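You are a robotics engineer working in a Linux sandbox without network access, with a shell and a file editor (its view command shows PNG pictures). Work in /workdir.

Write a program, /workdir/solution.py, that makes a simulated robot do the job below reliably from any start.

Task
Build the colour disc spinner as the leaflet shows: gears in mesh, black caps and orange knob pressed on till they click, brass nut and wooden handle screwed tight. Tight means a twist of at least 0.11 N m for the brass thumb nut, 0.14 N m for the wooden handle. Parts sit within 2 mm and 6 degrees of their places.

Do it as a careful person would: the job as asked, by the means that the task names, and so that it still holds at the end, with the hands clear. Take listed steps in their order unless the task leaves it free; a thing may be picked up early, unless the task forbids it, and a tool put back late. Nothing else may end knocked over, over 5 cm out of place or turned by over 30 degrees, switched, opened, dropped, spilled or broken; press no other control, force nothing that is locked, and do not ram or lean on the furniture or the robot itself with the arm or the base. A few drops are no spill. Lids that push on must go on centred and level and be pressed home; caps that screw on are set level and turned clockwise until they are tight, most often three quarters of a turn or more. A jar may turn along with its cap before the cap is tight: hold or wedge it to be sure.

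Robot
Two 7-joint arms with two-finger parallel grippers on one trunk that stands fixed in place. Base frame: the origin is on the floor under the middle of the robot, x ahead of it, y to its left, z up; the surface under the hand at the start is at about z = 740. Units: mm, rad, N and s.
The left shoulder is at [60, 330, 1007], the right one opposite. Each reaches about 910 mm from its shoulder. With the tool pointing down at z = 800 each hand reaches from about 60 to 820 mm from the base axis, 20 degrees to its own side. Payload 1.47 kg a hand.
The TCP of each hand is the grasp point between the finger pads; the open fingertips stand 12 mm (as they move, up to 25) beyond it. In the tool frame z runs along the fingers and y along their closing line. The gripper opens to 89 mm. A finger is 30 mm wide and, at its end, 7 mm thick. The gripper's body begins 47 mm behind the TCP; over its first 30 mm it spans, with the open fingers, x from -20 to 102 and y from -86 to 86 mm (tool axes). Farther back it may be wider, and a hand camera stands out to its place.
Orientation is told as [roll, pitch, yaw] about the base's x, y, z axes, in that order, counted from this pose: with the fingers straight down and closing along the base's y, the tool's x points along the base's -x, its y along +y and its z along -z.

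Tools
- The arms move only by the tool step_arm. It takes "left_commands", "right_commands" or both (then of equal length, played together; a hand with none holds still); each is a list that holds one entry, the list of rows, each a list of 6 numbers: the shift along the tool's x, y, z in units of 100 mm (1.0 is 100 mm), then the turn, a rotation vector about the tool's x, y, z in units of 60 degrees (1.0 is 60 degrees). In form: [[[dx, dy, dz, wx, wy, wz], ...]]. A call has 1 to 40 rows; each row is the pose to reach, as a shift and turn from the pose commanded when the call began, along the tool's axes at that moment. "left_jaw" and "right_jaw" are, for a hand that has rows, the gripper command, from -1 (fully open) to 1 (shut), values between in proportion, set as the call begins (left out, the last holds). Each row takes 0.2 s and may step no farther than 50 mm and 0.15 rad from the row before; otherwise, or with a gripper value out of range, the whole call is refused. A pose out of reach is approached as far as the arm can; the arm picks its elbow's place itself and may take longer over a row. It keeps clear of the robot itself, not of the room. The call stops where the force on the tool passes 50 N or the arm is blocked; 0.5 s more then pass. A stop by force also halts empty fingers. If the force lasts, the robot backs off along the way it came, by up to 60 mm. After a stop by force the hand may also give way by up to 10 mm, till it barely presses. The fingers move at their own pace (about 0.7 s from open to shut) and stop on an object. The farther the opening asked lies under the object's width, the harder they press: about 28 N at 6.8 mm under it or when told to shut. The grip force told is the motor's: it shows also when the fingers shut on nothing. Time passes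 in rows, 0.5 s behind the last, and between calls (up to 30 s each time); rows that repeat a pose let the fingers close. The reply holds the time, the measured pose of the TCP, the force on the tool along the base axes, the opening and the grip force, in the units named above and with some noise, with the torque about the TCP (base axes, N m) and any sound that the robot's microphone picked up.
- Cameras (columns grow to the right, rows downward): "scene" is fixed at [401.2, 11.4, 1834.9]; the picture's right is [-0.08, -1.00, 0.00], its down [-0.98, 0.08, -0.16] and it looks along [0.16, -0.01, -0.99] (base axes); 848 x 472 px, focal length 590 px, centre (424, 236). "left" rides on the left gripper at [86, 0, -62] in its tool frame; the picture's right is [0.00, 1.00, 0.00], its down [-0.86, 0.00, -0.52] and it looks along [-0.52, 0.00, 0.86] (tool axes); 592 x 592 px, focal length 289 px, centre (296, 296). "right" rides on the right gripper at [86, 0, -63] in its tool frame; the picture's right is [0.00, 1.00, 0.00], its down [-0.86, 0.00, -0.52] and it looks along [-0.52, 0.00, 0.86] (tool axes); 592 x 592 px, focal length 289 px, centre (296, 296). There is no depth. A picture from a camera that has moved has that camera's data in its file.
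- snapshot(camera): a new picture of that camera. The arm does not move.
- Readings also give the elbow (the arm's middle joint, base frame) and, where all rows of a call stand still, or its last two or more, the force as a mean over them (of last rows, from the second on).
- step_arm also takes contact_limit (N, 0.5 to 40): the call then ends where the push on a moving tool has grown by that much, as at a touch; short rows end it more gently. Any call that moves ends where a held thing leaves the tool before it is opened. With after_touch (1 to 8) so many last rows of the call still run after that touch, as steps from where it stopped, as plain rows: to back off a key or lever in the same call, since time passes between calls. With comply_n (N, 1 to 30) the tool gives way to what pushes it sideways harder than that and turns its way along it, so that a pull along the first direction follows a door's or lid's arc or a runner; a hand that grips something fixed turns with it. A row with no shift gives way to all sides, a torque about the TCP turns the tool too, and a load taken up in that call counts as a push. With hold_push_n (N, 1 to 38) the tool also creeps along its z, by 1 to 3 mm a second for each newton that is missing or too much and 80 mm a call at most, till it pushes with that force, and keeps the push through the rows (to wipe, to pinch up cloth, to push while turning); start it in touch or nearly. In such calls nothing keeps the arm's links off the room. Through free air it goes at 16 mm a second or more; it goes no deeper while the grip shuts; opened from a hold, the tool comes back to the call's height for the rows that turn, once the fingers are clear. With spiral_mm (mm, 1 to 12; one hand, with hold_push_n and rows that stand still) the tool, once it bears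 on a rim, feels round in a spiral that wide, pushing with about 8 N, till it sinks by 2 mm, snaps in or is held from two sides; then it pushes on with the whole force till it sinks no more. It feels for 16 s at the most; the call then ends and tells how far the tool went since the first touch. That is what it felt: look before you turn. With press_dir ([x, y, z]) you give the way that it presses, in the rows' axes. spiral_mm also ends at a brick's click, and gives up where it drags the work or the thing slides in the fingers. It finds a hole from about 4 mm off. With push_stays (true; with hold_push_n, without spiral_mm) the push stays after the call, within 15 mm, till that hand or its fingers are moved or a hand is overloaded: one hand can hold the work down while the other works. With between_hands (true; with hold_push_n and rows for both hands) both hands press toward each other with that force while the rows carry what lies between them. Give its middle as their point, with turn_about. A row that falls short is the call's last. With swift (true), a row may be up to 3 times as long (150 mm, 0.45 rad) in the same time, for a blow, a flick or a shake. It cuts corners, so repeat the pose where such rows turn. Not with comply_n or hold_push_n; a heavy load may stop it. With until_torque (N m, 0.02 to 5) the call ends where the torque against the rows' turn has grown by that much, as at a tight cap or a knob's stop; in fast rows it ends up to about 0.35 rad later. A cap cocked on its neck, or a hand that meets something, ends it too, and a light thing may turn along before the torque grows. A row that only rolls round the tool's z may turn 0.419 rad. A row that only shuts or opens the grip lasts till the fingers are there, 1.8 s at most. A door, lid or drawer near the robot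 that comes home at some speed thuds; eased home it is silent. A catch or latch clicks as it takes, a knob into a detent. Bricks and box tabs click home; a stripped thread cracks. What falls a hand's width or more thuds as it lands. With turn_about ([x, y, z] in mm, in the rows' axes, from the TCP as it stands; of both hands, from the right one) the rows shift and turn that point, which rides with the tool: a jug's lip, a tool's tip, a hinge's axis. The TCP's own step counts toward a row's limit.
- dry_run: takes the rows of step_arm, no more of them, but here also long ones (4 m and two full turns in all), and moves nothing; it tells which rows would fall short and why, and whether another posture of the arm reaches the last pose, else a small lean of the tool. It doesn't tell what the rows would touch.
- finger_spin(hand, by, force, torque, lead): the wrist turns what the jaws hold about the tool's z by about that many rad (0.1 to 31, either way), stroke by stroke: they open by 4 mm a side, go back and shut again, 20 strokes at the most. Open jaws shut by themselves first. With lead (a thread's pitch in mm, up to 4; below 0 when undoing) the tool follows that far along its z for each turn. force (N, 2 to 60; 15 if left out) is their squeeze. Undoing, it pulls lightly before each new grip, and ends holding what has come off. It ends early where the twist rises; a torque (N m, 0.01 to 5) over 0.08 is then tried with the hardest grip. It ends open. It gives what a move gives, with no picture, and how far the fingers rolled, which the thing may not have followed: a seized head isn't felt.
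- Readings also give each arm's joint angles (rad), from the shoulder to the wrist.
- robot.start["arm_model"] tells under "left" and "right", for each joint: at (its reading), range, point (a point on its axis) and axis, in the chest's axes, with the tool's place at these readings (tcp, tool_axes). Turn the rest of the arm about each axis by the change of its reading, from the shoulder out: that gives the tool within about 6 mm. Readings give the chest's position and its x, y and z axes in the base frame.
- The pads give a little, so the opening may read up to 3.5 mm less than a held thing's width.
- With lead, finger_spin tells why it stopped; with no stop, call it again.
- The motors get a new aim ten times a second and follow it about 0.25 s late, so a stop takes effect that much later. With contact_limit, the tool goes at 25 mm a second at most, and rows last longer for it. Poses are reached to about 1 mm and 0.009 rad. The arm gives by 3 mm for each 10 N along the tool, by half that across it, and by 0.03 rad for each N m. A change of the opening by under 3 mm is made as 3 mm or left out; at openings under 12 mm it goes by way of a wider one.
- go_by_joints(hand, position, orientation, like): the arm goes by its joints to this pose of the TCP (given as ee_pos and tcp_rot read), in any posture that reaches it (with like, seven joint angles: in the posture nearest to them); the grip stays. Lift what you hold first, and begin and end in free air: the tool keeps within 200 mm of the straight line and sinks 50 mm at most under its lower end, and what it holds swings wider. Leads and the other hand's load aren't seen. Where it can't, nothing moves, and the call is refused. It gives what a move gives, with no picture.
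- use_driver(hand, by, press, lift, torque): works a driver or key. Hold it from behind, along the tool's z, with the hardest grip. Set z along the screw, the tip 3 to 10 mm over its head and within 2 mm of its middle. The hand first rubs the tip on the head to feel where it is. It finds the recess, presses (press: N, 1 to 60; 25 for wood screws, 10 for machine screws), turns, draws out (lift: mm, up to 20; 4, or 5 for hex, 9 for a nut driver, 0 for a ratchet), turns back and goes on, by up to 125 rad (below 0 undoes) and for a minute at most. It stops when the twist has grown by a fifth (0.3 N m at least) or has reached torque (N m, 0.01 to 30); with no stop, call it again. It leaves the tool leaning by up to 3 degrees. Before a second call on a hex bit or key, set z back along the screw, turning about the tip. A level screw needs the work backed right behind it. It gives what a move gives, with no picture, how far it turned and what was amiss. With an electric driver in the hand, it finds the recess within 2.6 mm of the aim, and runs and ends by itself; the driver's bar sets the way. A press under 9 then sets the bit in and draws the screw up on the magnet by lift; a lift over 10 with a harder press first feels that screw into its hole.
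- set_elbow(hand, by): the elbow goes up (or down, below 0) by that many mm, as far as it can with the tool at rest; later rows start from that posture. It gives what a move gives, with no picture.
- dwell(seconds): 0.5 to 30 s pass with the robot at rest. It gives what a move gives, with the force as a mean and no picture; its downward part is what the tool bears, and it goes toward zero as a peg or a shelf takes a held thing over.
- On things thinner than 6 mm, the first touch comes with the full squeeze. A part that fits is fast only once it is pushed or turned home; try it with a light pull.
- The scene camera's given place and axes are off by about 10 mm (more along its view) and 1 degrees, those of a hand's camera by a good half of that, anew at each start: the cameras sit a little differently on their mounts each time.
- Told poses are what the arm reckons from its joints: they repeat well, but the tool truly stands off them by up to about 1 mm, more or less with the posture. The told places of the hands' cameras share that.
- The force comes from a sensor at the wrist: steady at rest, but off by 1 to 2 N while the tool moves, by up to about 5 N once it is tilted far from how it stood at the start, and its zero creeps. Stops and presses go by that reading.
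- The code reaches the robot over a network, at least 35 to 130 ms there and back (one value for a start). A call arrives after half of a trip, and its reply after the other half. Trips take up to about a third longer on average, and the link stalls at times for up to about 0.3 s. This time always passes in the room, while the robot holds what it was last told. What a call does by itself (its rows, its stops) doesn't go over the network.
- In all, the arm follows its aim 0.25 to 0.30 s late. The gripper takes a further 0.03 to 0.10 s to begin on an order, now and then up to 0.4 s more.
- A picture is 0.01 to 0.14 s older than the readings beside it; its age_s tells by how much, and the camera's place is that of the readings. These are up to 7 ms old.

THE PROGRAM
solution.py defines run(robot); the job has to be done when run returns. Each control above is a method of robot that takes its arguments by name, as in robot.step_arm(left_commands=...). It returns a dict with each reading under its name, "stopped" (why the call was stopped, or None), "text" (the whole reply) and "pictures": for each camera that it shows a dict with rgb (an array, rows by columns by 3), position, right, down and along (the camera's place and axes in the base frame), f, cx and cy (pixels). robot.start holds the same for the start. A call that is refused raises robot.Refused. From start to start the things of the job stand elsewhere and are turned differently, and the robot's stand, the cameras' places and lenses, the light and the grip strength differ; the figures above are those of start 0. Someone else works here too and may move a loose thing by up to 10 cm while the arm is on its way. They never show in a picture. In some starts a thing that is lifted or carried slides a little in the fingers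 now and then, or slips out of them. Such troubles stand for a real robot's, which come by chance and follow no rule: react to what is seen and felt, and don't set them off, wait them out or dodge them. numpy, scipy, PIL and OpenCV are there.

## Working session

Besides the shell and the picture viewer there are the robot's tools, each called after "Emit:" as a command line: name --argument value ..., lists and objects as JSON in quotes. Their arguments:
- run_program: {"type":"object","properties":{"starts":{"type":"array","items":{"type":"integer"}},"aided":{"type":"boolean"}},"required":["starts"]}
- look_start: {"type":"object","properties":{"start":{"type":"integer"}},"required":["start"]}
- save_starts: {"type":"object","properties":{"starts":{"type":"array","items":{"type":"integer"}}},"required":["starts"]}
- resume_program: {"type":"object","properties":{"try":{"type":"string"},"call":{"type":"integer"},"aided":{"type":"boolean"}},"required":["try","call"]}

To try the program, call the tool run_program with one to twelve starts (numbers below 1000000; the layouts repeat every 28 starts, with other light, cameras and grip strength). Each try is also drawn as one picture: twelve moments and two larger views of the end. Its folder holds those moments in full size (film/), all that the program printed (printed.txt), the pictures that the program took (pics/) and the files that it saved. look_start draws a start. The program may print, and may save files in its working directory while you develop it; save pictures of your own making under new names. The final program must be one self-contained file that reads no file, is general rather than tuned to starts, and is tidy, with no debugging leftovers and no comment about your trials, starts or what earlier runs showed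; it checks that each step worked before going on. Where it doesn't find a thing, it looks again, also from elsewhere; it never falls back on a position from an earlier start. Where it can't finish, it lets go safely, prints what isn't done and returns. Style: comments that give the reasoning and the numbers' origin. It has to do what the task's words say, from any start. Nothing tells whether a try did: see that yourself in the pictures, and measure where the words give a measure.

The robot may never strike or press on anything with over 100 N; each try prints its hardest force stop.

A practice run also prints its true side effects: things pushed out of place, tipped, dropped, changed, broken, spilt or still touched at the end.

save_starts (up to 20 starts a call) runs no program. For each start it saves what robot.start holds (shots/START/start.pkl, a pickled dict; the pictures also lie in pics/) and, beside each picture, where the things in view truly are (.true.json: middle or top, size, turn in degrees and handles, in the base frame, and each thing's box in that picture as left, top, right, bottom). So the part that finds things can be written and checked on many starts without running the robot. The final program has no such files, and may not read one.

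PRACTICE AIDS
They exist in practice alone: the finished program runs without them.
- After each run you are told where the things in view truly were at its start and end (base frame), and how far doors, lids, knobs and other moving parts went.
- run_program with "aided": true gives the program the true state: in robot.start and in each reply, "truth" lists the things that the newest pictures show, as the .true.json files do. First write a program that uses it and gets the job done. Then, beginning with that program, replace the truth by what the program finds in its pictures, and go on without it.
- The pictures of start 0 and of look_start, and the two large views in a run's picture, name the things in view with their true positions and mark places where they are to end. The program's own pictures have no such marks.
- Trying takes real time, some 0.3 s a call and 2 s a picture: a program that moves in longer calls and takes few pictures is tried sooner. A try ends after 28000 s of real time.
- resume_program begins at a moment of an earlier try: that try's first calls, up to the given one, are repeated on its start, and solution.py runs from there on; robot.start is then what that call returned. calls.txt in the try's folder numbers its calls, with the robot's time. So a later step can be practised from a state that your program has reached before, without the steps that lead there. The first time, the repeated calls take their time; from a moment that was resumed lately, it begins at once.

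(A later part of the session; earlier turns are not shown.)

```bash
cd /workdir; cat src/80_job.py
```

```text
# ---------------------------------------------------------------------------------------------
# The job
# ---------------------------------------------------------------------------------------------

# The leaflet's steps: the part, its pin (None: the crank pin), and the height of its underside
# over the base's when it is home.
STEPS = [(HANDLE, STUD, PLATE), (GREY, AXLE1, PLATE), (WHITE, AXLE2, PLATE), (WHITE, AXLE3, PLATE),
         (YELLOW, AXLE2, 32), (GREEN, AXLE3, 32), (RED, AXLE1, 42), (CAP, AXLE1, 63),
         (CAP, AXLE2, 63), (KNOB, None, 50.5), (DISC, AXLE3, 79.5), (NUT, AXLE3, 95)]
PIN_NAMES = {STUD: "the stud", AXLE1: "the first axle", AXLE2: "the middle axle",
             AXLE3: "the long axle", None: "the crank pin"}
# Pitch (M8 and M6 threads) and the twist to reach: some 40 % over what the task calls tight.
THREADS = {HANDLE: (1.25, 0.2), NUT: (1.0, 0.16)}
MATES = {GREEN: YELLOW, RED: YELLOW, KNOB: RED, DISC: GREEN}    # whose turn a part has to follow


def upright(grip, spot, yaw, spin=None, period=0.0):
    """The tool pose, near this yaw, that holds a part upright with its underside at a spot and,
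    if given, with the part's own yaw at spin (give or take its period)."""
    R = attitude(yaw)
    R = turn(swing(R @ grip.axis, UP)) @ R
    if spin is not None:
        R = turn(UP * wrap(spin - bearing(R @ grip.R[:, 0]), period)) @ R
    return Pose(spot - R @ grip.p, R)


class Job(Bench):
    def __init__(self, robot):
        super().__init__(robot)
        self.failed = []         # tool poses of the present step that did not work
        self.staged = []         # where it set parts down; after three times, others are tried
        self.pushed = []         # where boards or the tray stood before each push
        self.placed = None       # (hand, part, fast): let go at its pin, and not yet checked

    # ---- Taking hold and letting go ----

    def close_on(self, hand, part, pose, hold):
        """Goes down to a grasp, shuts the fingers and checks that the part is between them."""
        if hand.move(pose, step=4, contact_limit=5):
            short = norm(hand.pose.p - pose.p)
            if short > 2:
                raise Trouble(f"the fingers met something {short:.0f} mm short of the grasp")
            hand.shift(0.7 * UP)
        hand.set_gap(0)
        gap = hand.gap
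        if abs(gap - hold.width) > 3.5:
            hand.set_gap(min(max(gap, hold.width) + 6, WIDE))
            raise Trouble(f"the fingers shut to {gap:.0f} mm instead of {hold.width:.0f} mm")
        grip = hold.grip.shifted(hand.pose.local(pose.p) * (1, 0, 1))
        hand.part, hand.hold = part, Hold(grip, hold.width, hold.lean, hold.cost)
        self.things.remove(part)
        part.mounted, part.tries = False, 0

    @contextmanager
    def trying(self, pose):
        """Notes a pose at which there was trouble, so that the next try takes another."""
        try:
            yield
        except Trouble:
            self.failed.append(pose)
            raise

    def let_go(self, hand, spare=14):
        """Opens the fingers and notes the part where the hand left it."""
        part, hold = hand.part, hand.hold
        part.pose, hand.part = hand.pose @ hold.grip, None
        self.things.append(part)
        hand.set_gap(min(hold.width + spare, WIDE))
        return part

    def stand_down(self, hand, pose, floor=CRUISE):
        """Lowers what the hand carries till the table takes it, at about this pose."""
        self.fly(hand, pose.shifted(30 * UP), floor=floor)
        hand.move(pose.shifted(-8 * UP), step=2.5, contact_limit=3)
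        self.check_grip(hand)
        part = self.let_go(hand)
        self.rise(hand, (part.pose @ part.kind.shape.hull)[:, 2].max() - TABLE + 20)

    @staticmethod
    def check_grip(hand):
        if hand.lost_it:
            raise Trouble("it slipped out of the fingers")

    # ---- The base ----

    def carry_base(self):
        """Brings the base to the bare strip in front of the robot, where both hands reach it at
        any yaw. It is taken by its two short axles, which flank its middle."""
        hand = self.holder or self.take_base()
        cloud = part_cloud(BASE, Pose([0, 0, 0]))
        # As far from the table's edge as leaves 60 mm for the fingers behind it.
        places = [Pose([x, 0, TABLE], turn(UP * np.pi / 2)) for x in (400, 385, 370, 345, 320, 295)]
        place = max(places, key=lambda p: clearance(p.shifted((60, 0, 3)), cloud, self.things, 3))
        self.stand_down(hand, place @ hand.hold.grip.inverse(), floor=0)
        self.base.pose = Pose(at_height(self.base.pose.p, TABLE), turn(UP * self.base.pose.yaw))
        if not self.refit_base([hand.look()], reach=9):
            self.stale = True

    def take_base(self):
        base, width = self.base, AXLE2 - AXLE1 + 10
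        # With the fingertips 43 mm up, the gripper's links pass over the long axle.
        middle = vec((AXLE1 + AXLE2) / 2, 0, 43 + pad_end(width))
        grips = [Pose(middle, attitude(yaw)).inverse() for yaw in (np.pi / 2, -np.pi / 2)]

        def merit(hand, grip):
            pose = base.pose @ grip.inverse()
            return (100 * (hand.reaches(pose) and hand.reaches(pose.shifted(45 * UP)))
                    + clearance(pose, hand_cloud(85), self.besides(base), 25)
                    - hand.strain(pose)[0] / 50 - hand.strain(pose)[1]
                    - 10 * repeats(pose, self.failed))

        hand, grip = max(((h, g) for h in self.hands for g in grips), key=lambda way: merit(*way))
        with self.trying(base.pose @ grip.inverse()):
            self.fly(hand, (base.pose @ grip.inverse()).shifted(45 * UP), 85)
            if not self.refit_base([hand.look()], reach=6):
                self.stale = True
                raise Trouble("it isn't where it was")
            pose = base.pose @ grip.inverse()
            hand.move(pose.shifted(35 * UP))
            self.close_on(hand, base, pose, Hold(grip, width, None, 0))
        hand.shift(35 * UP, step=7)                   # clear of the boards and of what lies flat
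        self.check_grip(hand)
        return hand

    # ---- Loose parts ----

    def pick(self, part):
        """Takes a loose part in the best way there is; False if there is none."""
        hands = self.hands_for(part.middle)
        part.tries += 1
        if part.tries > 4:
            self.refute(part, f"what looks like it at {part.middle.round()} can't be taken")
        self.inspect(hands[0], part)
        for hand in hands:
            if grasp := choose_grasp(hand, part, self.things, self.failed):
                with self.trying(grasp[0]):
                    self.take(hand, part, *grasp)
                hand.shift(45 * retreat(grasp[0]), step=10)
                self.check_grip(hand)
                return True
        return False

    def take(self, hand, part, pose, hold, gap):
        back = retreat(pose)
        if part.kind.period:     # the hold doesn't say where the teeth are
            hold = Hold(pose.inverse() @ part.pose, hold.width, hold.lean, hold.cost)
        self.fly(hand, pose.shifted(45 * back), gap)
        others = in_front(self.besides(part), part.middle)
        seen = refine(part.kind, part.pose, [hand.look()], others, part.propped)
        shift = seen.middle - part.middle
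        if seen.score < 0.2 or norm(shift) > 4:
            raise Trouble("it doesn't look as expected from over the grasp")
        if not part.propped:     # else one picture can't tell a shift from a rise
            pose = pose.shifted(flat(shift))
        hand.move(pose.shifted(35 * back))
        self.close_on(hand, part, pose, hold)

    def stage(self, hand, aside=0):
        """Sets a part down on the bare table, stood up or turned, to be taken anew. The fingers
        point toward the robot's middle, which keeps the wrist off the table and off its stops.
        aside: how much farther out to put a part whose turn hasn't come."""
        kind, grip = hand.part.kind, hand.hold.grip
        R = attitude(80 * DEG * hand.side, hand.hold.lean)
        cloud = self.cloud(hand, hand.hold.width + 14)
        offset = at_height(R @ (grip @ kind.middle), (grip @ kind.shape.hull @ R[2]).min())
        spots = [vec(x, (y + aside) * hand.side, TABLE)
                 for y in (260, 310, 360) for x in (370, 325, 280)]
        # To stand a lying part up, the hand needs room for its camera beyond the part's top.
        room = 155 if abs(R[2] @ grip.axis) < 0.7 else 90

        def merit(spot):
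            pose = Pose(spot - offset, R)
            return (min([room] + [t.distance(spot + 8 * UP) for t in self.things]) / 6
                    + clearance(pose.shifted(15 * UP), cloud, self.things, 12)
                    - 4 * repeats(pose, self.failed)
                    - 4 * sum(norm(spot - used) < 1 for used in self.staged[2:]))

        self.staged.append(max(spots, key=merit))
        pose = Pose(self.staged[-1] - offset, R)
        with self.trying(pose):
            self.stand_down(hand, pose)

    def make_room(self, part):
        """Clears away a thing that keeps the fingers from a part, if possible one whose going
        frees it: another part is taken up, a board or the tray is pushed aside."""
        hand, hull = self.hands_for(part.middle)[0], part.pose @ part.kind.shape.hull

        def movable(thing):
            if thing.kind in (BOARD, TRAY):
                return thing.outside(part.middle) > -10 and self.leeway(thing) > 8
            return (thing.kind in KIT and not thing.mounted
                    and choose_grasp(hand, thing, self.things))

        around = [t for t in self.besides(part) if t.distance(hull).min() < 25]
        blockers = [t for t in around if movable(t)]
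        if not blockers:
            shirts = [t for t in around if t.kind is SHIRT]
            if not shirts:
                self.refute(part, "the fingers can't get at it")
            return self.things.remove(shirts[0])      # its outline is unsure, and cloth gives way
        blocker = min(blockers, key=lambda t: (not choose_grasp(hand, part, self.besides(t)),
                                               -self.leeway(t), t.distance(hull).min()))
        if blocker.kind not in KIT:
            self.push_away(hand, blocker, part.middle)
        elif not self.pick(blocker):
            raise Trouble(f"the {blocker.kind.name} is in the way")
        return None

    def leeway(self, slab):
        """How far a board or the tray may be pushed next. All its pushes, three at most, stay well
        under the 50 mm that the task allows."""
        moved = [d for p in self.pushed if (d := norm(slab.pose.p - p)) < 60]
        return min(22, 42 - max(moved, default=0)) * (len(moved) < 3)

    def push_away(self, hand, slab, spot):
        """Pushes a board or the tray away from a spot, with shut fingers on the edge that faces
        it. Fingers that lean away from the shoulder reach farther."""
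        local, halves = slab.pose.local(spot), slab.kind.footprint[:2]
        i = np.argmax(np.abs(local[:2]) - halves)
        out, along = slab.pose.R[:, i] * np.sign(local[i]), slab.pose.R[:, 1 - i]
        edge = slab.pose.p + out * halves[i] + UP * (slab.kind.height - 9)
        cloud, leans = hand_cloud(0), heading(hand.azimuth(edge) - np.pi / 2) * DEG
        axes = [turn(leans * lean) @ attitude(bearing(along) + yaw)
                for lean in (0, 10, 20) for yaw in (0, np.pi)]
        poses = [Pose(edge + out * away + along * aside - R[:, 2] * pad_end(0), R)
                 for aside in range(-80, 81, 10) for away in (12, 15, 18) for R in axes]

        def merit(pose):         # things count singly, as the soft cloth may have to be brushed
            if not hand.reaches(pose.shifted(45 * UP)):
                return -np.inf
            room = sum(clearance(pose, cloud, [t], 3) for t in near(self.things, edge, 200))
            swept = clearance(pose.shifted(-26 * out), cloud, self.besides(slab), 0)
            return (room + swept / 10 - norm(pose.p - edge) / 60 - angle_between(pose.axis, -UP)
                    - 2 * repeats(pose, self.failed))

        pose = max(poses, key=merit)
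        way = min(slab.distance(pose @ points).min() for points in cloud) + self.leeway(slab)
        with self.trying(pose):
            self.fly(hand, pose.shifted(45 * UP), 0)
            if hand.move(pose, step=3, contact_limit=5) and hand.pose.p[2] > pose.p[2] + 4:
                raise Trouble(f"the fingers don't fit beside the {slab.kind.name}")
        self.pushed.append(slab.pose.p)
        self.stale = True
        hand.shift(-way * out, step=3, contact_limit=15)
        hand.shift(3 * out)
        self.rise(hand, CRUISE)

    # ---- Mounting ----

    def part(self, kind):
        return next(t for t in self.mounted if t.kind is kind)

    def pin(self, x):
        """The top of a pin."""
        if x is None:
            return self.part(RED).pose @ vec(CRANK, 0, 22)
        return self.base.pose @ vec(x, 0, TOP[x])

    def spin(self, kind):
        """The yaw at which a part drops into its mate; None if any will do. Gears mesh when, on
        the line between their axles, one is as far past a tooth as the other is short of a gap."""
        if kind is DISC:
            return self.part(GREEN).pose.yaw
        if kind not in (GREEN, RED):
            return None
        toward = self.base.pose.yaw + np.pi * (kind is RED)
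        (mate_teeth, mate_phase), (own_teeth, own_phase) = (
            ((24, 0), (12, np.pi / 12)) if kind is GREEN else ((12, np.pi / 12), (30, 0)))
        past = (toward - self.part(YELLOW).pose.yaw - mate_phase) * mate_teeth
        return toward + np.pi - own_phase + (past - np.pi) / own_teeth

    def over_pin(self, hand, x, z, yaw):
        kind = hand.part.kind
        return upright(hand.hold.grip, at_height(self.pin(x), z), yaw, self.spin(kind), kind.period)

    def lookout(self, hand, x, yaw):
        """A pose near a pin from which the camera sees its top past the part in the hand."""
        pose = self.over_pin(hand, x, self.pin(x)[2] + 14, yaw)
        pose = pose.shifted(-flat(pose.R[:, 0]) * min(hand.part.kind.footprint[:2]))
        while clearance(pose, self.cloud(hand), self.things, 10) < 10:
            pose = pose.shifted(5 * UP)
        return pose

    def choose_yaw(self, hand, x, z):
        """The hand's yaw that leaves the most room around a pin, with its last joint well off its
        stops. The crank is to point across the base, away from the caps and the handle; its pin
        shows best from outside, against the gear's face."""
        kind, cloud = hand.part.kind, hand_cloud(round(hand.hold.width + 10))
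        around = near(self.things, self.pin(x), 200)

        def merit(yaw):
            pose = self.over_pin(hand, x, z + 3, yaw)
            crank = (pose @ hand.hold.grip if kind is not KNOB else self.part(RED).pose).R[:, 0]
            return (clearance(pose, cloud, around, 8) - 100 * (not hand.reaches(pose))
< truncated lines 297-307 >
...= hand.part.kind, hand.hold
        held, pivot, closing = view.tool @ hold.grip, UP * (kind.grip_to - 4), view.tool.R[:, 1]
        sight = unit(held @ pivot - view.camera.p)
        across = unit(np.cross(closing, sight))
        spins = [held.turned(held.axis * a * DEG) for a in ((0, -3, 3) if kind.period else (0,))]
        found = search(kind.shape, spins, grid((16, 3, 0), 0.7)[:, :2] @ [UP, sight], [view])
        free = 0.05 if kind.period else 1e-3
        result = max((fit(kind.shape, pose, [view], [2, 0.2, 2, free, 0.004, free], (2, 1.5, 1), (),
                          np.c_[across, closing, sight], pivot) for pose in spins + found),
                     key=lambda f: f.score)
        if result.score < 0.25:
            hold.give_up()
            raise Trouble("it doesn't sit in the fingers as it was taken")
        seen, side = result.pose @ pivot - held @ pivot, unit(flat(across))
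        aside = side * np.clip((seen @ across) * (across @ side), -0.5, 0.5)
        rise = (seen - aside) @ across / across[2]
        spare = pad_end(hold.width) - (hold.grip @ (UP * kind.grip_to))[2] - 5
        hold.grip = view.tool.inverse() @ result.pose.shifted(
            aside + rise * UP + closing * (seen @ closing) - seen)
        if not -max(spare, 2.5) < rise < 2.5:         # the pads should keep 5 mm of it
            hold.give_up()
            raise Trouble(f"it has slid by {abs(rise):.0f} mm in the fingers")

    def refit_mounted(self, part, view, others, heights):
        """Fits the height and turn of a part on its pin. heights: the rises to try."""
        kind = part.kind
        pitch = TWINS.get(kind, (kind.period, 1))[0]
        spins = np.arange(-pitch / 2, pitch / 2 + 1e-6, 1.2 / kind.footprint[0])
        starts = [part.pose.turned(UP * a) for a in spins]
        found = search(kind.shape, starts, np.outer(heights, UP), [view], 2, others, kind.colours)
        spread = [0.3, 0.3, 2 if len(heights) > 1 else 0.1, 0.005, 0.005, 0.1]
        result = max((fit(kind.shape, pose, [view], spread, others=others)
                      for pose in found), key=lambda f: f.score)
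        result.pose = untwin(kind, result.pose, [view], others)
        return result

    def aim_at(self, hand, x, yaw):
        """Sees the part, the pin and the part's mate in one picture, so that the errors of the
        arm and the camera mostly cancel."""
        kind, expected = hand.part.kind, self.pin(x)
        self.fly(hand, self.lookout(hand, x, yaw))
        self.check_grip(hand)
        view = hand.look()
        self.refit_grip(hand, view)
        held = [(kind.shape, view.tool @ hand.hold.grip)]
        if not self.refit_base([view], held, 4.5):
            hand.hold.give_up()
            self.stale = True
            raise Trouble("the base isn't where it was")
        if kind in MATES:
            mate = self.part(MATES[kind])
            others = in_front(self.besides(mate), mate.middle) + held
            result = self.refit_mounted(mate, view, others, [0])
            if result.score < 0.25 or kind is KNOB and not find_crank(result.pose, [view], others):
                raise Trouble(f"the {mate.kind.name} isn't seen well enough")
            mate.pose = result.pose
        if norm(self.pin(x) - expected) > 10:
            raise Trouble("its pin has moved")

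    def slide_on(self, hand, x, yaw, z, near_enough):
        """Lowers the part along its pin till its underside is at z. Bores leave 0.2 mm of play and
        the arm lands 0.5 mm off, so where the part catches on an edge, the hand rubs it round in
        widening circles under a push of 4 N, which is too light to drag the base."""
        for radius in (0.6, 1.1, 1.6, 2.1, None):
            lack = (hand.pose @ hand.hold.grip).p[2] - z
            hand.shift(-(lack + 2) * UP, step=2.5, contact_limit=3)
            height = (hand.pose @ hand.hold.grip).p[2]
            if height - z < near_enough or hand.lost_it:
                return
            if radius is None:
                raise Trouble(f"it catches {height - z:.0f} mm over its place")
            centred = self.over_pin(hand, x, height, yaw)
            twist = radius / 12 * bool(hand.part.kind.period)       # for teeth and the square
            rub = [centred.turned(UP * twist * np.sin(2 * a), self.pin(x))
                   .shifted(radius * heading(a)) for a in np.arange(13) * np.pi / 6]
            hand.play(rub + [centred], hold_push_n=4)

    def press(self, hand, clicks):
        """Presses a cap or the knob home, and tells whether it clicked. The pads hold it up to
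        about 20 N; for more the shut fingers press on its top."""
        for force in (10, 15):
            if self.link.clicks == clicks:
                hand.play([hand.aim] * 7, hold_push_n=force)
        part = self.let_go(hand, 10)
        if self.link.clicks == clicks:
            top = part.pose @ (UP * part.kind.height)
            self.rise(hand, top[2] - TABLE + 12)
            hand.move(Pose(top + UP * (pad_end(0) + 6), hand.aim.R), 0)
            hand.set_gap(0)
            hand.shift(-15 * UP, step=2, contact_limit=3)
            for force in (20, 32):
                if self.link.clicks == clicks:
                    hand.play([hand.aim] * 8, hold_push_n=force)
        return self.link.clicks > clicks

    def screw(self, hand):
        """Turns the handle or the nut clockwise, and tells whether the wrist felt the twist that
        makes it tight. A call turns it by some 18 rad, and the nut needs 37."""
        lead, torque = THREADS[hand.part.kind]
        self.things.append(hand.part)                 # the strokes end open
        hand.part = None
        for _ in range(5):
            stopped = hand.use("finger_spin", by=28, force=15, torque=torque, lead=lead)
            if "torque asked for" in stopped or "hold nothing" in stopped:
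                break
        hand.set_gap(hand.hold.width + 14)
        return "torque asked for" in stopped

    def fasten(self, hand, x, seat, clicks):
        """Screws, presses or just leaves a part that is down on its pin, and goes up from it."""
        part = hand.part
        if hand.lost_it or not part.kind.bore:
            self.let_go(hand, 10)
            fast = not part.kind.bore or self.link.clicks > clicks
        else:
            part.pose = hand.pose @ hand.hold.grip
            fast = self.screw(hand) if part.kind in THREADS else self.press(hand, clicks)
        part.pose = Pose(at_height(self.pin(x), TABLE + seat), turn(UP * part.pose.yaw))
        part.mounted, self.placed = True, (hand, part, fast)
        self.rise(hand, max(self.pin(x)[2] - TABLE + 8, seat + part.kind.height + 15))

    def mount(self, hand, x, seat):
        kind, hold, clicks = hand.part.kind, hand.hold, self.link.clicks
        hold.tries += 1
        if hold.tries > 2:       # it may be upside down, or sit askew where that doesn't show
            return hold.give_up()
        # The long axle would meet the gripper's body, 47 mm behind the TCP, before a short spacer
        # is down. That is let go a little higher, and slides the rest by itself.
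        low = max(TABLE + seat, self.pin(x)[2] + 6 - 47 - hold.grip.p[2])
        yaw = self.choose_yaw(hand, x, low)
        with self.trying(self.over_pin(hand, x, low, yaw)):
            self.aim_at(hand, x, yaw)
            top, height = self.pin(x)[2], (hand.aim @ hold.grip).p[2]
            hand.move(self.over_pin(hand, x, max(height, top + 10), yaw), step=20)
            hand.move(self.over_pin(hand, x, top + 3, yaw), step=8)
            self.check_grip(hand)
            # A thread takes hold soon after the pin's tip; a click is the last millimetre.
            self.slide_on(hand, x, yaw, low,
                          top - low - 3 if kind in THREADS else 3 if kind.bore else 2)
        return self.fasten(hand, x, seat, clicks)

    def confirm(self, x, seat):
        """Tells whether the part that was let go last is on its pin, down on its seat and fast.
        One that is there but not home is taken off again."""
        hand, part, fast = self.placed
        kind, yaw, sights = part.kind, swing_and_yaw(hand.aim.R)[1], []
        if fast and kind in (CAP, KNOB):              # it clicks nowhere but home
            self.placed = None
            return True
        for aside in (0, 100, -100):
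            view = self.look_at(hand, part.middle, kind.footprint[0], yaw + aside * DEG)
            if not self.refit_base([view], reach=9):
                self.stale = True
                raise Trouble("the base isn't where it was")
            part.pose = Pose(at_height(self.pin(x), self.base.pose.p[2] + seat), part.pose.R)
            rises = np.arange(-1, self.pin(x)[2] - part.pose.p[2] + 3)
            others = in_front(self.besides(part), part.middle)
            result = self.refit_mounted(part, view, others, rises)
            high = result.pose.p[2] - part.pose.p[2]
            if result.score > 0.25:
                sights.append((abs(high), result.pose))
                if abs(high) < 1.3:
                    break
        self.placed = None
        if not sights and not (fast and kind.bore):
            self.things.remove(part)
            self.stale = True
            raise Trouble(f"it isn't to be seen on {PIN_NAMES[x]}")
        high, pose = min(sights, key=lambda sight: sight[0], default=(0, part.pose))
        if fast and high < 2:
            part.pose = Pose(part.pose.p, turn(UP * pose.yaw))
            return True
        part.pose, self.placed = pose, (hand, part, fast)
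        print(f"{kind.name}: it sits {high:.1f} mm high" + " and isn't fast" * (not fast))
        self.take_off(hand, part, x, seat)
        return False

    def take_off(self, hand, part, x, seat):
        """Draws a part off its pin for another try. If a light pull doesn't free it, it has taken
        hold after all, and is driven home from there."""
        grasp = choose_grasp(hand, part, self.things, self.failed)
        if not grasp:
            raise Trouble("the fingers can't get at it")
        with self.trying(grasp[0]):
            self.take(hand, part, *grasp)
        self.placed = None
        if hand.shift(6 * UP, step=2, contact_limit=4):
            hand.shift(-10 * UP, step=2, contact_limit=3)
            self.fasten(hand, x, seat, -1)
        else:
            self.rise(hand, TOP[AXLE3] + 10)

    # ---- Going through the steps ----

    def attempt(self, name, action):
        """Repeats an action till it reports that its step is done. After any trouble the hands go
        straight up, and the next round starts from what is then known."""
        self.failed, self.refuted, self.staged, troubles = [], [], [], 0
        for _ in range(80):
            try:
                if action():
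                    return
            except Trouble as trouble:
                print(f"{name}: {trouble}")
                troubles += 1
                self.recover()
                if troubles >= 20:
                    break
        raise Trouble(f"{name} could not be done")

    def recover(self):
        for hand in self.hands:
            if hand.part and hand.lost_it:
                hand.part, self.stale = None, True
            self.rise(hand, TOP[AXLE3] + 10)

    @property
    def holder(self):
        return next((hand for hand in self.hands if hand.part), None)

    def ready_base(self):
        """One round of work on the first step: find the base, or bring it near."""
        if self.stale and not self.holder:
            self.survey()
        elif self.holder or self.base.pose.p[0] > 430:
            self.carry_base()
        else:
            return True
        return False

    def advance(self, kind, x, seat):
        """One round of work on a step: find the part, take it, turn it the right way up, mount it
        or check it."""
        hand = self.holder
        if hand and hand.part.kind is not kind:       # it was only in the way
            hand.hold.give_up()
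            self.stage(hand, aside=190)
        elif hand and hand.hold.lean is not None:
            self.stage(hand)
        elif hand:
            self.mount(hand, x, seat)
        elif self.stale or not (self.placed or self.loose(kind)):
            self.survey(None if self.placed else kind)
            if not (self.placed or self.loose(kind)):
                raise Trouble("it is nowhere to be seen")
        elif self.placed:
            return self.confirm(x, seat)
        else:
            part = min(self.loose(kind), key=lambda t: t.middle[0])
            if not self.pick(part):
                self.make_room(part)
        return False

    def leave(self):
        """Sets down what is still held, and takes the hands away."""
        hand = self.holder
        if hand and hand.part is self.base:
            hand.shift(-(lowest(hand.aim, self.cloud(hand)) + 5) * UP, step=3, contact_limit=4)
            self.let_go(hand)
        elif hand:
            hand.hold.give_up()
            self.stage(hand)
        for hand in self.hands:
            self.rise(hand, TOP[AXLE3] + 20)
        for hand in self.hands:
            self.park(hand)

    def look_over(self):
        """Takes the hands to where they see the spinner from both ends, well clear of it. Gives
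        the parts that should show from there and don't."""
        views = []
        for hand in self.hands:
            self.travel(hand, Pose(at_height(self.base.pose.p, 900) + 270 * hand.side * Y,
                                   attitude(-90 * DEG * hand.side, 10 * DEG)), WIDE)
            views.append(hand.look())
        self.refit_base(views)
        return [part for part in self.mounted if not self.shows(part, views)]

    def shows(self, part, views):
        """Whether a part is where it was mounted. Parts in view score 0.3 or more; two of the
        spacers are hidden under their gears."""
        shape, others = part.kind.shape, in_front(self.besides(part), part.middle)
        in_view = sum(len(shape.edges(part.pose, view, others)[0]) for view in views) > 40
        spread = [0.5, 0.5, 0.5, 0.01, 0.01, 0.1]
        return not in_view or fit(shape, part.pose, views, spread, others=others).score > 0.2


def run(robot):
    job = Job(robot)
    to_do = [("base", job.ready_base)]
    to_do += [(f"{step[0].name} on {PIN_NAMES[step[1]]}", partial(job.advance, *step))
              for step in STEPS]
    try:
        for hand in job.hands:
            hand.untwist()
        while to_do:
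            job.attempt(*to_do[0])
            to_do.pop(0)
    except Trouble as trouble:
        print(f"Stopped: {trouble}. Not done: {', '.join(name for name, _ in to_do)}.")
    try:
        job.leave()
        if not to_do:
            unseen = ", ".join(part.kind.name for part in job.look_over())
            print(f"Not to be seen in its place: {unseen}." if unseen else "The spinner is built.")
    except Trouble as trouble:
        print(f"The hands could not be put away: {trouble}")
```

```bash
cd /workdir; sed -n 290,312p src/80_job.py; cat src/35_kit.py; cat src/50_hand.py
```

```text
        kind, cloud = hand.part.kind, hand_cloud(round(hand.hold.width + 10))
        around = near(self.things, self.pin(x), 200)

        def merit(yaw):
            pose = self.over_pin(hand, x, z + 3, yaw)
            crank = (pose @ hand.hold.grip if kind is not KNOB else self.part(RED).pose).R[:, 0]
            return (clearance(pose, cloud, around, 8) - 100 * (not hand.reaches(pose))
                    - hand.strain(pose)[1] - 2 * repeats(pose, self.failed)
                    - 5 * abs(crank @ self.base.pose.R[:, 0]) * (kind is RED)
                    - 3 * angle_between(crank, pose.R[:, 0]) * (kind is KNOB))

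        return max(np.arange(0, 360, 12) * DEG, key=merit)

    def refit_grip(self, hand, view):
        """Finds how the part sits in the fingers now. One picture tells distance poorly, so only
        its shift across the line of sight counts. Half a millimetre of that can be the grasp's
        error to the side; the rest is a slide along the pads, where its weight pulls."""
        kind, hold = hand.part.kind, hand.hold
        held, pivot, closing = view.tool @ hold.grip, UP * (kind.grip_to - 4), view.tool.R[:, 1]
        sight = unit(held @ pivot - view.camera.p)
        across = unit(np.cross(closing, sight))
        spins = [held.turned(held.axis * a * DEG) for a in ((0, -3, 3) if kind.period else (0,))]
        found = search(kind.shape, spins, grid((16, 3, 0), 0.7)[:, :2] @ [UP, sight], [view])


class Kind:
    """A kind of thing. Sizes were measured in close pictures; radii are as they appear there,
    about 0.15 mm under the true ones.
    colours:   the ranges that its paint shows (see likeness).
    footprint: half length, half width and corner radius of its outline from above.
    grip:      width of the section that the pads take, and from where to where it runs along z.
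    period:    the turn about z after which it fits its place again; 0 if it is round.
    tilts:     the tilts (degrees) at which it rests on a flat top.
    props:     more tilts that it may have where an edge props it up.
    bore:      the radius of a hole that is open at the underside alone.
    deck:      the height of a wide face on which a part can lie.
    wheel:     a second section like grip, by which it can be turned over."""

    def __init__(self, name, shape, height, colours, footprint, grip=(0, 0, 0), period=0.0,
                 tilts=(0,), props=(), bore=0.0, deck=0.0, wheel=None):
        self.name, self.shape, self.height, self.middle = name, shape, height, UP * height / 2
        self.colours, self.footprint, self.period, self.tilts = colours, footprint, period, tilts
        self.grip_width, self.grip_from, self.grip_to = grip
        self.props, self.bore, self.deck = props, bore, deck
        self.sections = [grip, wheel] if wheel else [grip]
        self.size = max(height / 2, footprint[0])     # how far it reaches from its middle
        self.spins = np.linspace(0, period, 4 if period > 1 else 3, False) if period else [0]


NEUTRAL, WOOD, BLUE = (None, (0, 9)), ((18, 50), (0.38, 1)), ((205, 240), (0.2, 1))
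# The disc's sectors, but for the orange that is the table's and the pale blue that is the base's.
RAINBOW = [((90, 208), (0.3, 1)), ((208, 236), (0.58, 1)), ((236, 362), (0.3, 1)),
           ((49, 60), (0.5, 1))]


def tube(name, height, colour):
    creases = [circle(r, z) for r in (9.87, 5.0) for z in (0, height)]
    return Kind(name, Shape([Drum(9.87, 0, height)], creases), height, [colour], (10, 10, 10),
                (20, 0, height), tilts=(0, 90), props=(30, 60))


def plug(name, r, height, bevel, bore, colour, footprint):
    """A round part with a hole below and a bevelled top."""
    creases = [circle(r, 0), circle(bore, 0), circle(r - bevel, height)]
    shape = Shape([Drum(r, 0, height - bevel)], creases, [Drum(r - bevel, 1, height)],
                  circle(r, height - bevel))
    return Kind(name, shape, height, [colour], footprint, (round(2 * r), 0, height - bevel),
                tilts=(0, 90, 180), props=(40, 70, 110, 140), bore=bore)


def slab(name, x, y, height, colours, corner=0.0, blocks=()):
    body = Box(vec(-x, -y, 0), vec(x, y, height - 0.3))
    return Kind(name, Shape([], [rectangle(x, y, height, 6)], [body, *blocks]), height, colours,
                (x, y, corner), deck=0 if blocks else height)


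# The gears have module 3: a tooth's flank runs from 3.75 mm inside the pitch circle (1.5 mm of
# radius a tooth) to 2.5 mm outside it. The 12-tooth wheels have a gap on their x axis.
SMALL_FLANK = [(14.15, 1.9), (18, 1.9), (20.5, 0.7)]
LARGE_FLANK = [(32.2, 2.75), (36, 1.87), (38.5, 0.8)]
CRANK = 32.0                     # the crank pin stands this far out on the red gear's x axis
WHITE = tube("short white spacer", 10, (None, (0.75, 9)))
GREY = tube("tall grey spacer", 20, (None, (0, 1.1)))
CAP = plug("black cap", 8.8, 14, 1.5, 3.05, (None, (0, 0.6)), (9, 9, 9))
KNOB = plug("orange knob", 7.85, 30, 1.8, 3.1, ((22, 30), (0.64, 1)), (15, 8, 2))
NUT = plug("brass nut", 12.8, 15, 2.0, 3.0, ((39, 52), (0.6, 1)), (13, 13, 13))
HANDLE = plug("wooden handle", 12.86, 75, 5.8, 4.05, ((31, 36), (0.38, 0.55)), (37, 13.5, 4))
YELLOW = Kind("yellow double gear", Shape(
    [Drum(9.85, 20, 30)],
    [circle(9.85, 30), circle(4.95, 30), teeth(24, 8, LARGE_FLANK),
     teeth(12, 20, SMALL_FLANK, np.pi / 12)],
    [Drum(36, 0, 8), Drum(18, 8, 20)], underside=[circle(4.95, 0), teeth(24, 0, LARGE_FLANK)]),
    30, [((39, 56), (0.65, 1))], (36, 36, 36), (20, 20, 30), np.pi / 6, (0, 142, 180), (12, 24),
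    deck=8, wheel=(77, 0, 8))
CRANK_PIN = Shape([Drum(2.9, 8, 21, CRANK)], [circle(2, 22, CRANK)])
RED = Kind("red crank gear", Shape(
    [Drum(11.85, 8, 20), *CRANK_PIN.drums],
    [circle(11.85, 20), circle(4.95, 20), teeth(30, 8, [(41.2, 2.65), (45, 1.8), (47.5, 0.7)])],
    [Drum(45, 0, 8)]),
    20, [((-6, 9), (0.45, 1))], (45, 45, 45), (24, 8, 20), np.pi / 15, props=(10, 20), deck=8)
GREEN = Kind("green pinion", Shape(
    [Drum(12.8, 8, 47.5)],
    [circle(12.8, 47.5), circle(5.1, 62), rectangle(7.87, 7.87, 62), circle(5.1, 0),
     teeth(12, 8, SMALL_FLANK, np.pi / 12), teeth(12, 0, SMALL_FLANK, np.pi / 12)],
    [Drum(18, 0, 8), Box(vec(-7.7, -7.7, 40), vec(7.7, 7.7, 61.8))]),
    62, [((95, 140), (0.35, 1))], (18, 18, 18), (26, 8, 47.5), np.pi / 6,
    (0, 100.5), (20, 75, 90, 115))
DISC = Kind("rainbow disc", Shape(
    [Drum(16, 3, 13.6)], [circle(16, 13.6), circle(53.9, 3), rectangle(8.27, 8.27, 13.6)],
    [Drum(55, 0, 3)]),
    14, RAINBOW, (54, 54, 54), (32, 3, 13.6), np.pi / 2, props=(8, 16), deck=3)

# A gear turned by a tooth looks the same but for its second wheel, its square or its crank pin:
# the turn from tooth to tooth, and how many of these it takes till all is the same again.
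TWINS = {YELLOW: (np.pi / 12, 2), GREEN: (np.pi / 6, 3), RED: (np.pi / 15, 30)}

# In the order in which they are sought: a large part can hold a patch that passes for a small one.
KIT = [RED, DISC, YELLOW, GREEN, HANDLE, KNOB, NUT, CAP, CAP, GREY, WHITE, WHITE]

# The base's x runs from the stud to the long axle. Heights are over its underside.
PLATE = 22.0
STUD, AXLE1, AXLE2, AXLE3 = -122.0, -35.0, 28.0, 82.0
SHOULDER = {AXLE1: 63.0, AXLE2: 63.0, AXLE3: 95.0}      # where 10 mm of steel narrows to 6 mm
TOP = {STUD: 35.0, AXLE1: 72.5, AXLE2: 72.5, AXLE3: 106.0}
BASE = Kind("base", Shape(
    [Drum(3.87, PLATE, TOP[STUD] - 1, STUD)]
    + [Drum(4.85, PLATE, z, x) for x, z in SHOULDER.items()]
    + [Drum(2.82, z, TOP[x] - 1.5, x) for x, z in SHOULDER.items()],
    [rectangle(144.3, 59.4, PLATE, 5)] + [circle(4.85, z, x) for x, z in SHOULDER.items()],
    [Box(vec(-143, -58, 0), vec(143, 58, PLATE - 0.5))]),
    PLATE, [BLUE], (145, 60, 0), deck=PLATE)

# What else stands on the table. The cloth in the tray rises to 61 mm. The leaflet is a 420 mm
# wide roof whose printed side leans back by 20 degrees; it is sought by the strip along its foot.
BOARD = slab("board", 115, 110, 16, [((36, 60), (0.15, 0.36))])
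TRAY = slab("tray", 149, 99, 25, [NEUTRAL, BLUE], 12, [Box(vec(-135, -80, 25), vec(135, 80, 62))])
SHIRT = slab("shirt", 165, 109, 10, [((22, 34), (0.62, 1))])
LEAFLET = Kind("leaflet", Shape(
    [], [line((-210, 0, 0), (210, 0, 0), 6),
         *(line((x, 0, 0), (x, 150, 0), 6) for x in (-210, 210))],
    [Box(vec(-210, 0, -0.3), vec(210, 282, -180))]), 0, [NEUTRAL], (210, 30, 0))
LEAFLET_FACE = Pose([0, -30, 0], turn(X * 70 * DEG))


# ---------------------------------------------------------------------------------------------
# Moving a hand
# ---------------------------------------------------------------------------------------------

class Trouble(Exception):
    """A step did not work out; the message says what was seen or felt."""


class NoWay(Trouble):
    """The hand can't get to a pose; it has not moved toward it."""


def attitude(yaw, lean=0.0):
    """Tool axes with the fingers down. At yaw 0 the camera is on the robot's side of the hand;
    lean swings the fingers toward the heading yaw, which lowers the camera (below 0: raises it)."""
    return turn(UP * yaw) @ turn(-Y * lean) @ DOWN


def swing_and_yaw(R):
    """Splits tool axes into a yaw and, after it, the shortest swing away from straight down."""
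    lean = swing(-UP, R[:, 2])
    return lean, bearing((turn(-lean) @ R @ DOWN)[:, 0])


class Link:
    """The robot, and its newest readings."""

    def __init__(self, robot):
        self.robot, self.readings, self.clicks = robot, robot.start, 0

    def call(self, name, **arguments):
        try:
            reply = getattr(self.robot, name)(**arguments)
        except self.robot.Refused as refusal:
            raise Trouble(f"{name} was refused: {refusal}") from refusal
        if "left_ee_pos" in reply:
            self.readings = reply
        self.clicks += sum("snap" in line or "click" in line
                          for line in reply["text"].splitlines() if line.startswith("heard"))
        return reply


class Hand:
    def __init__(self, link, name):
        self.link, self.name, self.side = link, name, 1 if name == "left" else -1
        self.shoulder = vec(60, 330 * self.side, 1007)
        self.mount, self.gains = MOUNT, 1.0
        self.part, self.hold = None, None             # what it carries, and how
        # Rows count from the commanded pose, and the arm settles some 0.3 mm off that, anew at
        # each move. So the commanded pose is tracked (aim), and readings only nudge it.
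        self.aim, self.doubt = self.pose, 1.0

    def reading(self, key):
        return np.array(self.link.readings[f"{self.name}_{key}"], float)

    @property
    def pose(self):
        return Pose(self.reading("ee_pos"),
                    Rotation.from_euler("xyz", self.reading("tcp_rot")).as_matrix() @ DOWN)

    @property
    def gap(self):
        return float(self.reading("finger_gap"))

    @property
    def force(self):
        return self.reading("contact_force")

    @property
    def lost_it(self):
        """The pads give by up to 3.5 mm; fingers that have shut farther are empty."""
        return self.gap < self.hold.width - 5

    def rows(self, poses):
        R = self.aim.R
        return {f"{self.name}_commands": [[
            np.r_[self.aim.local(q.p) / 100, turn_vector(R.T @ q.R) / (60 * DEG)].tolist()
            for q in poses]]}

    def play(self, poses, gap=None, **options):
        """One step_arm call through these poses. Gives why it was stopped, or None."""
        if gap is not None:
            options[f"{self.name}_jaw"] = float(np.clip(1 - 2 * gap / WIDE, -1, 1))
        stopped = self.link.call("step_arm", **self.rows(poses), **options)["stopped"]
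        goal, reached = poses[-1], self.pose
        off, askew = reached.p - goal.p, turn_vector(reached.R @ goal.R.T)
        if stopped or "hold_push_n" in options:
            self.aim, self.doubt = reached, 1.0
        elif "out of reach" in self.link.readings["text"] and (norm(off) > 2 or norm(askew) > DEG):
            self.aim, self.doubt, stopped = reached, 1.0, "out of reach"
        elif norm(goal.p - self.aim.p) > 1:
            self.doubt += (norm(goal.p - self.aim.p) / 150) ** 2 + 0.02
            gain = self.doubt / (self.doubt + 1)
            self.aim, self.doubt = goal.shifted(gain * off).turned(gain * askew), gain
        else:
            self.aim = goal
        return stopped

    def azimuth(self, p):
        return bearing(p - self.shoulder)

    def strain(self, pose):
        """How far the wrist is from the shoulder at this pose (the arm gives 649 mm), and how far
        the last joint is turned (it ends at 175 degrees, where the camera faces the shoulder).
        The wrist's middle lies 247 mm behind the TCP and 76 mm off the tool's axis."""
        x, y, z = (pose.p - self.shoulder) @ pose.R
        return np.hypot(z - 247, np.hypot(x, y) - 76), abs(np.arctan2(y, x))

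    def reaches(self, pose):
        """The elbow's place shifts the last joint by up to 20 degrees, less at a stretch."""
        stretch, roll = self.strain(pose)
        return stretch < 641 and roll < (165 if stretch > 600 else 155) * DEG

    def path(self, start, goal, step=48.0, wrist=None):
        """Poses on the straight line. The last joint can't pass the yaw at which the camera faces
        the shoulder, so given that joint's angle at the start (wrist), the yaw goes the way round
        that stays within its range; otherwise it goes the shorter way."""
        (lean0, yaw0), (lean1, yaw1) = swing_and_yaw(start.R), swing_and_yaw(goal.R)
        if wrist is None:
            yaw1 = yaw0 + wrap(yaw1 - yaw0)
        else:
            first = self.azimuth(start.p) + np.pi + self.side * wrist
            middle = self.azimuth(goal.p) + np.pi
            yaw0, yaw1 = first + wrap(yaw0 - first), middle + wrap(yaw1 - middle)
        count = int(np.ceil(max(norm(goal.p - start.p) / step, 1,
                                np.hypot(yaw1 - yaw0, norm(lean1 - lean0)) / 0.1)))
        return [Pose(start.p + (goal.p - start.p) * t,
                     turn(lean0 + (lean1 - lean0) * t) @ attitude(yaw0 + (yaw1 - yaw0) * t))
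                for t in np.arange(1, count + 1) / count]

    def follow(self, poses, gap=None, **options):
        """Plays a path of any length, in calls that each turn by less than half a turn."""
        while poses:
            count = 1
            while (count < min(len(poses), 40)
                   and norm(turn_vector(self.aim.R.T @ poses[count].R)) < 2.6):
                count += 1
            stopped = self.play(poses[:count], gap, **options)
            if stopped:
                return stopped
            poses = poses[count:]
        return None

    def move(self, goal, gap=None, step=48.0, **options):
        return self.follow(self.path(self.aim, goal, step), gap, **options)

    def shift(self, by, gap=None, step=48.0, **options):
        return self.move(self.aim.shifted(by), gap, step, **options)

    def set_gap(self, gap):
        self.play([self.aim], gap)

    def shoot(self):
        picture = self.link.call("snapshot", camera=self.name)["pictures"][self.name]
        return picture, self.pose, self.gap

    def look(self):
        return View(*self.shoot(), self.mount, self.gains)

    def use(self, control, **arguments):
        """A control that moves the arm by itself. Gives why it stopped."""
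        stopped = self.link.call(control, hand=self.name, **arguments)["stopped"]
        self.aim, self.doubt = self.pose, 1.0
        return stopped or ""

    @property
    def twist(self):
        """The upper arm's turn: 0 when the elbow is straight over the line from the shoulder to
        the wrist. It creeps from move to move, till the elbow would hang out toward the wall."""
        return abs(self.reading("joint angles")[2])

    def untwist(self):
        """Puts the elbow back up, with the fingers down and in free air."""
        q, azimuth = self.reading("joint angles"), self.azimuth(self.pose.p)
        roll = wrap(swing_and_yaw(self.pose.R)[1] - azimuth - np.pi)
        like = [-self.side * azimuth, 1.9 - q[3], 0, q[3], 0, np.pi - 1.9, self.side * roll]
        with suppress(Trouble):                       # if it is refused, nothing has moved
            self.use("go_by_joints", position=self.pose.p.tolist(), like=np.float64(like).tolist(),
                     orientation=self.reading("tcp_rot").tolist())
```

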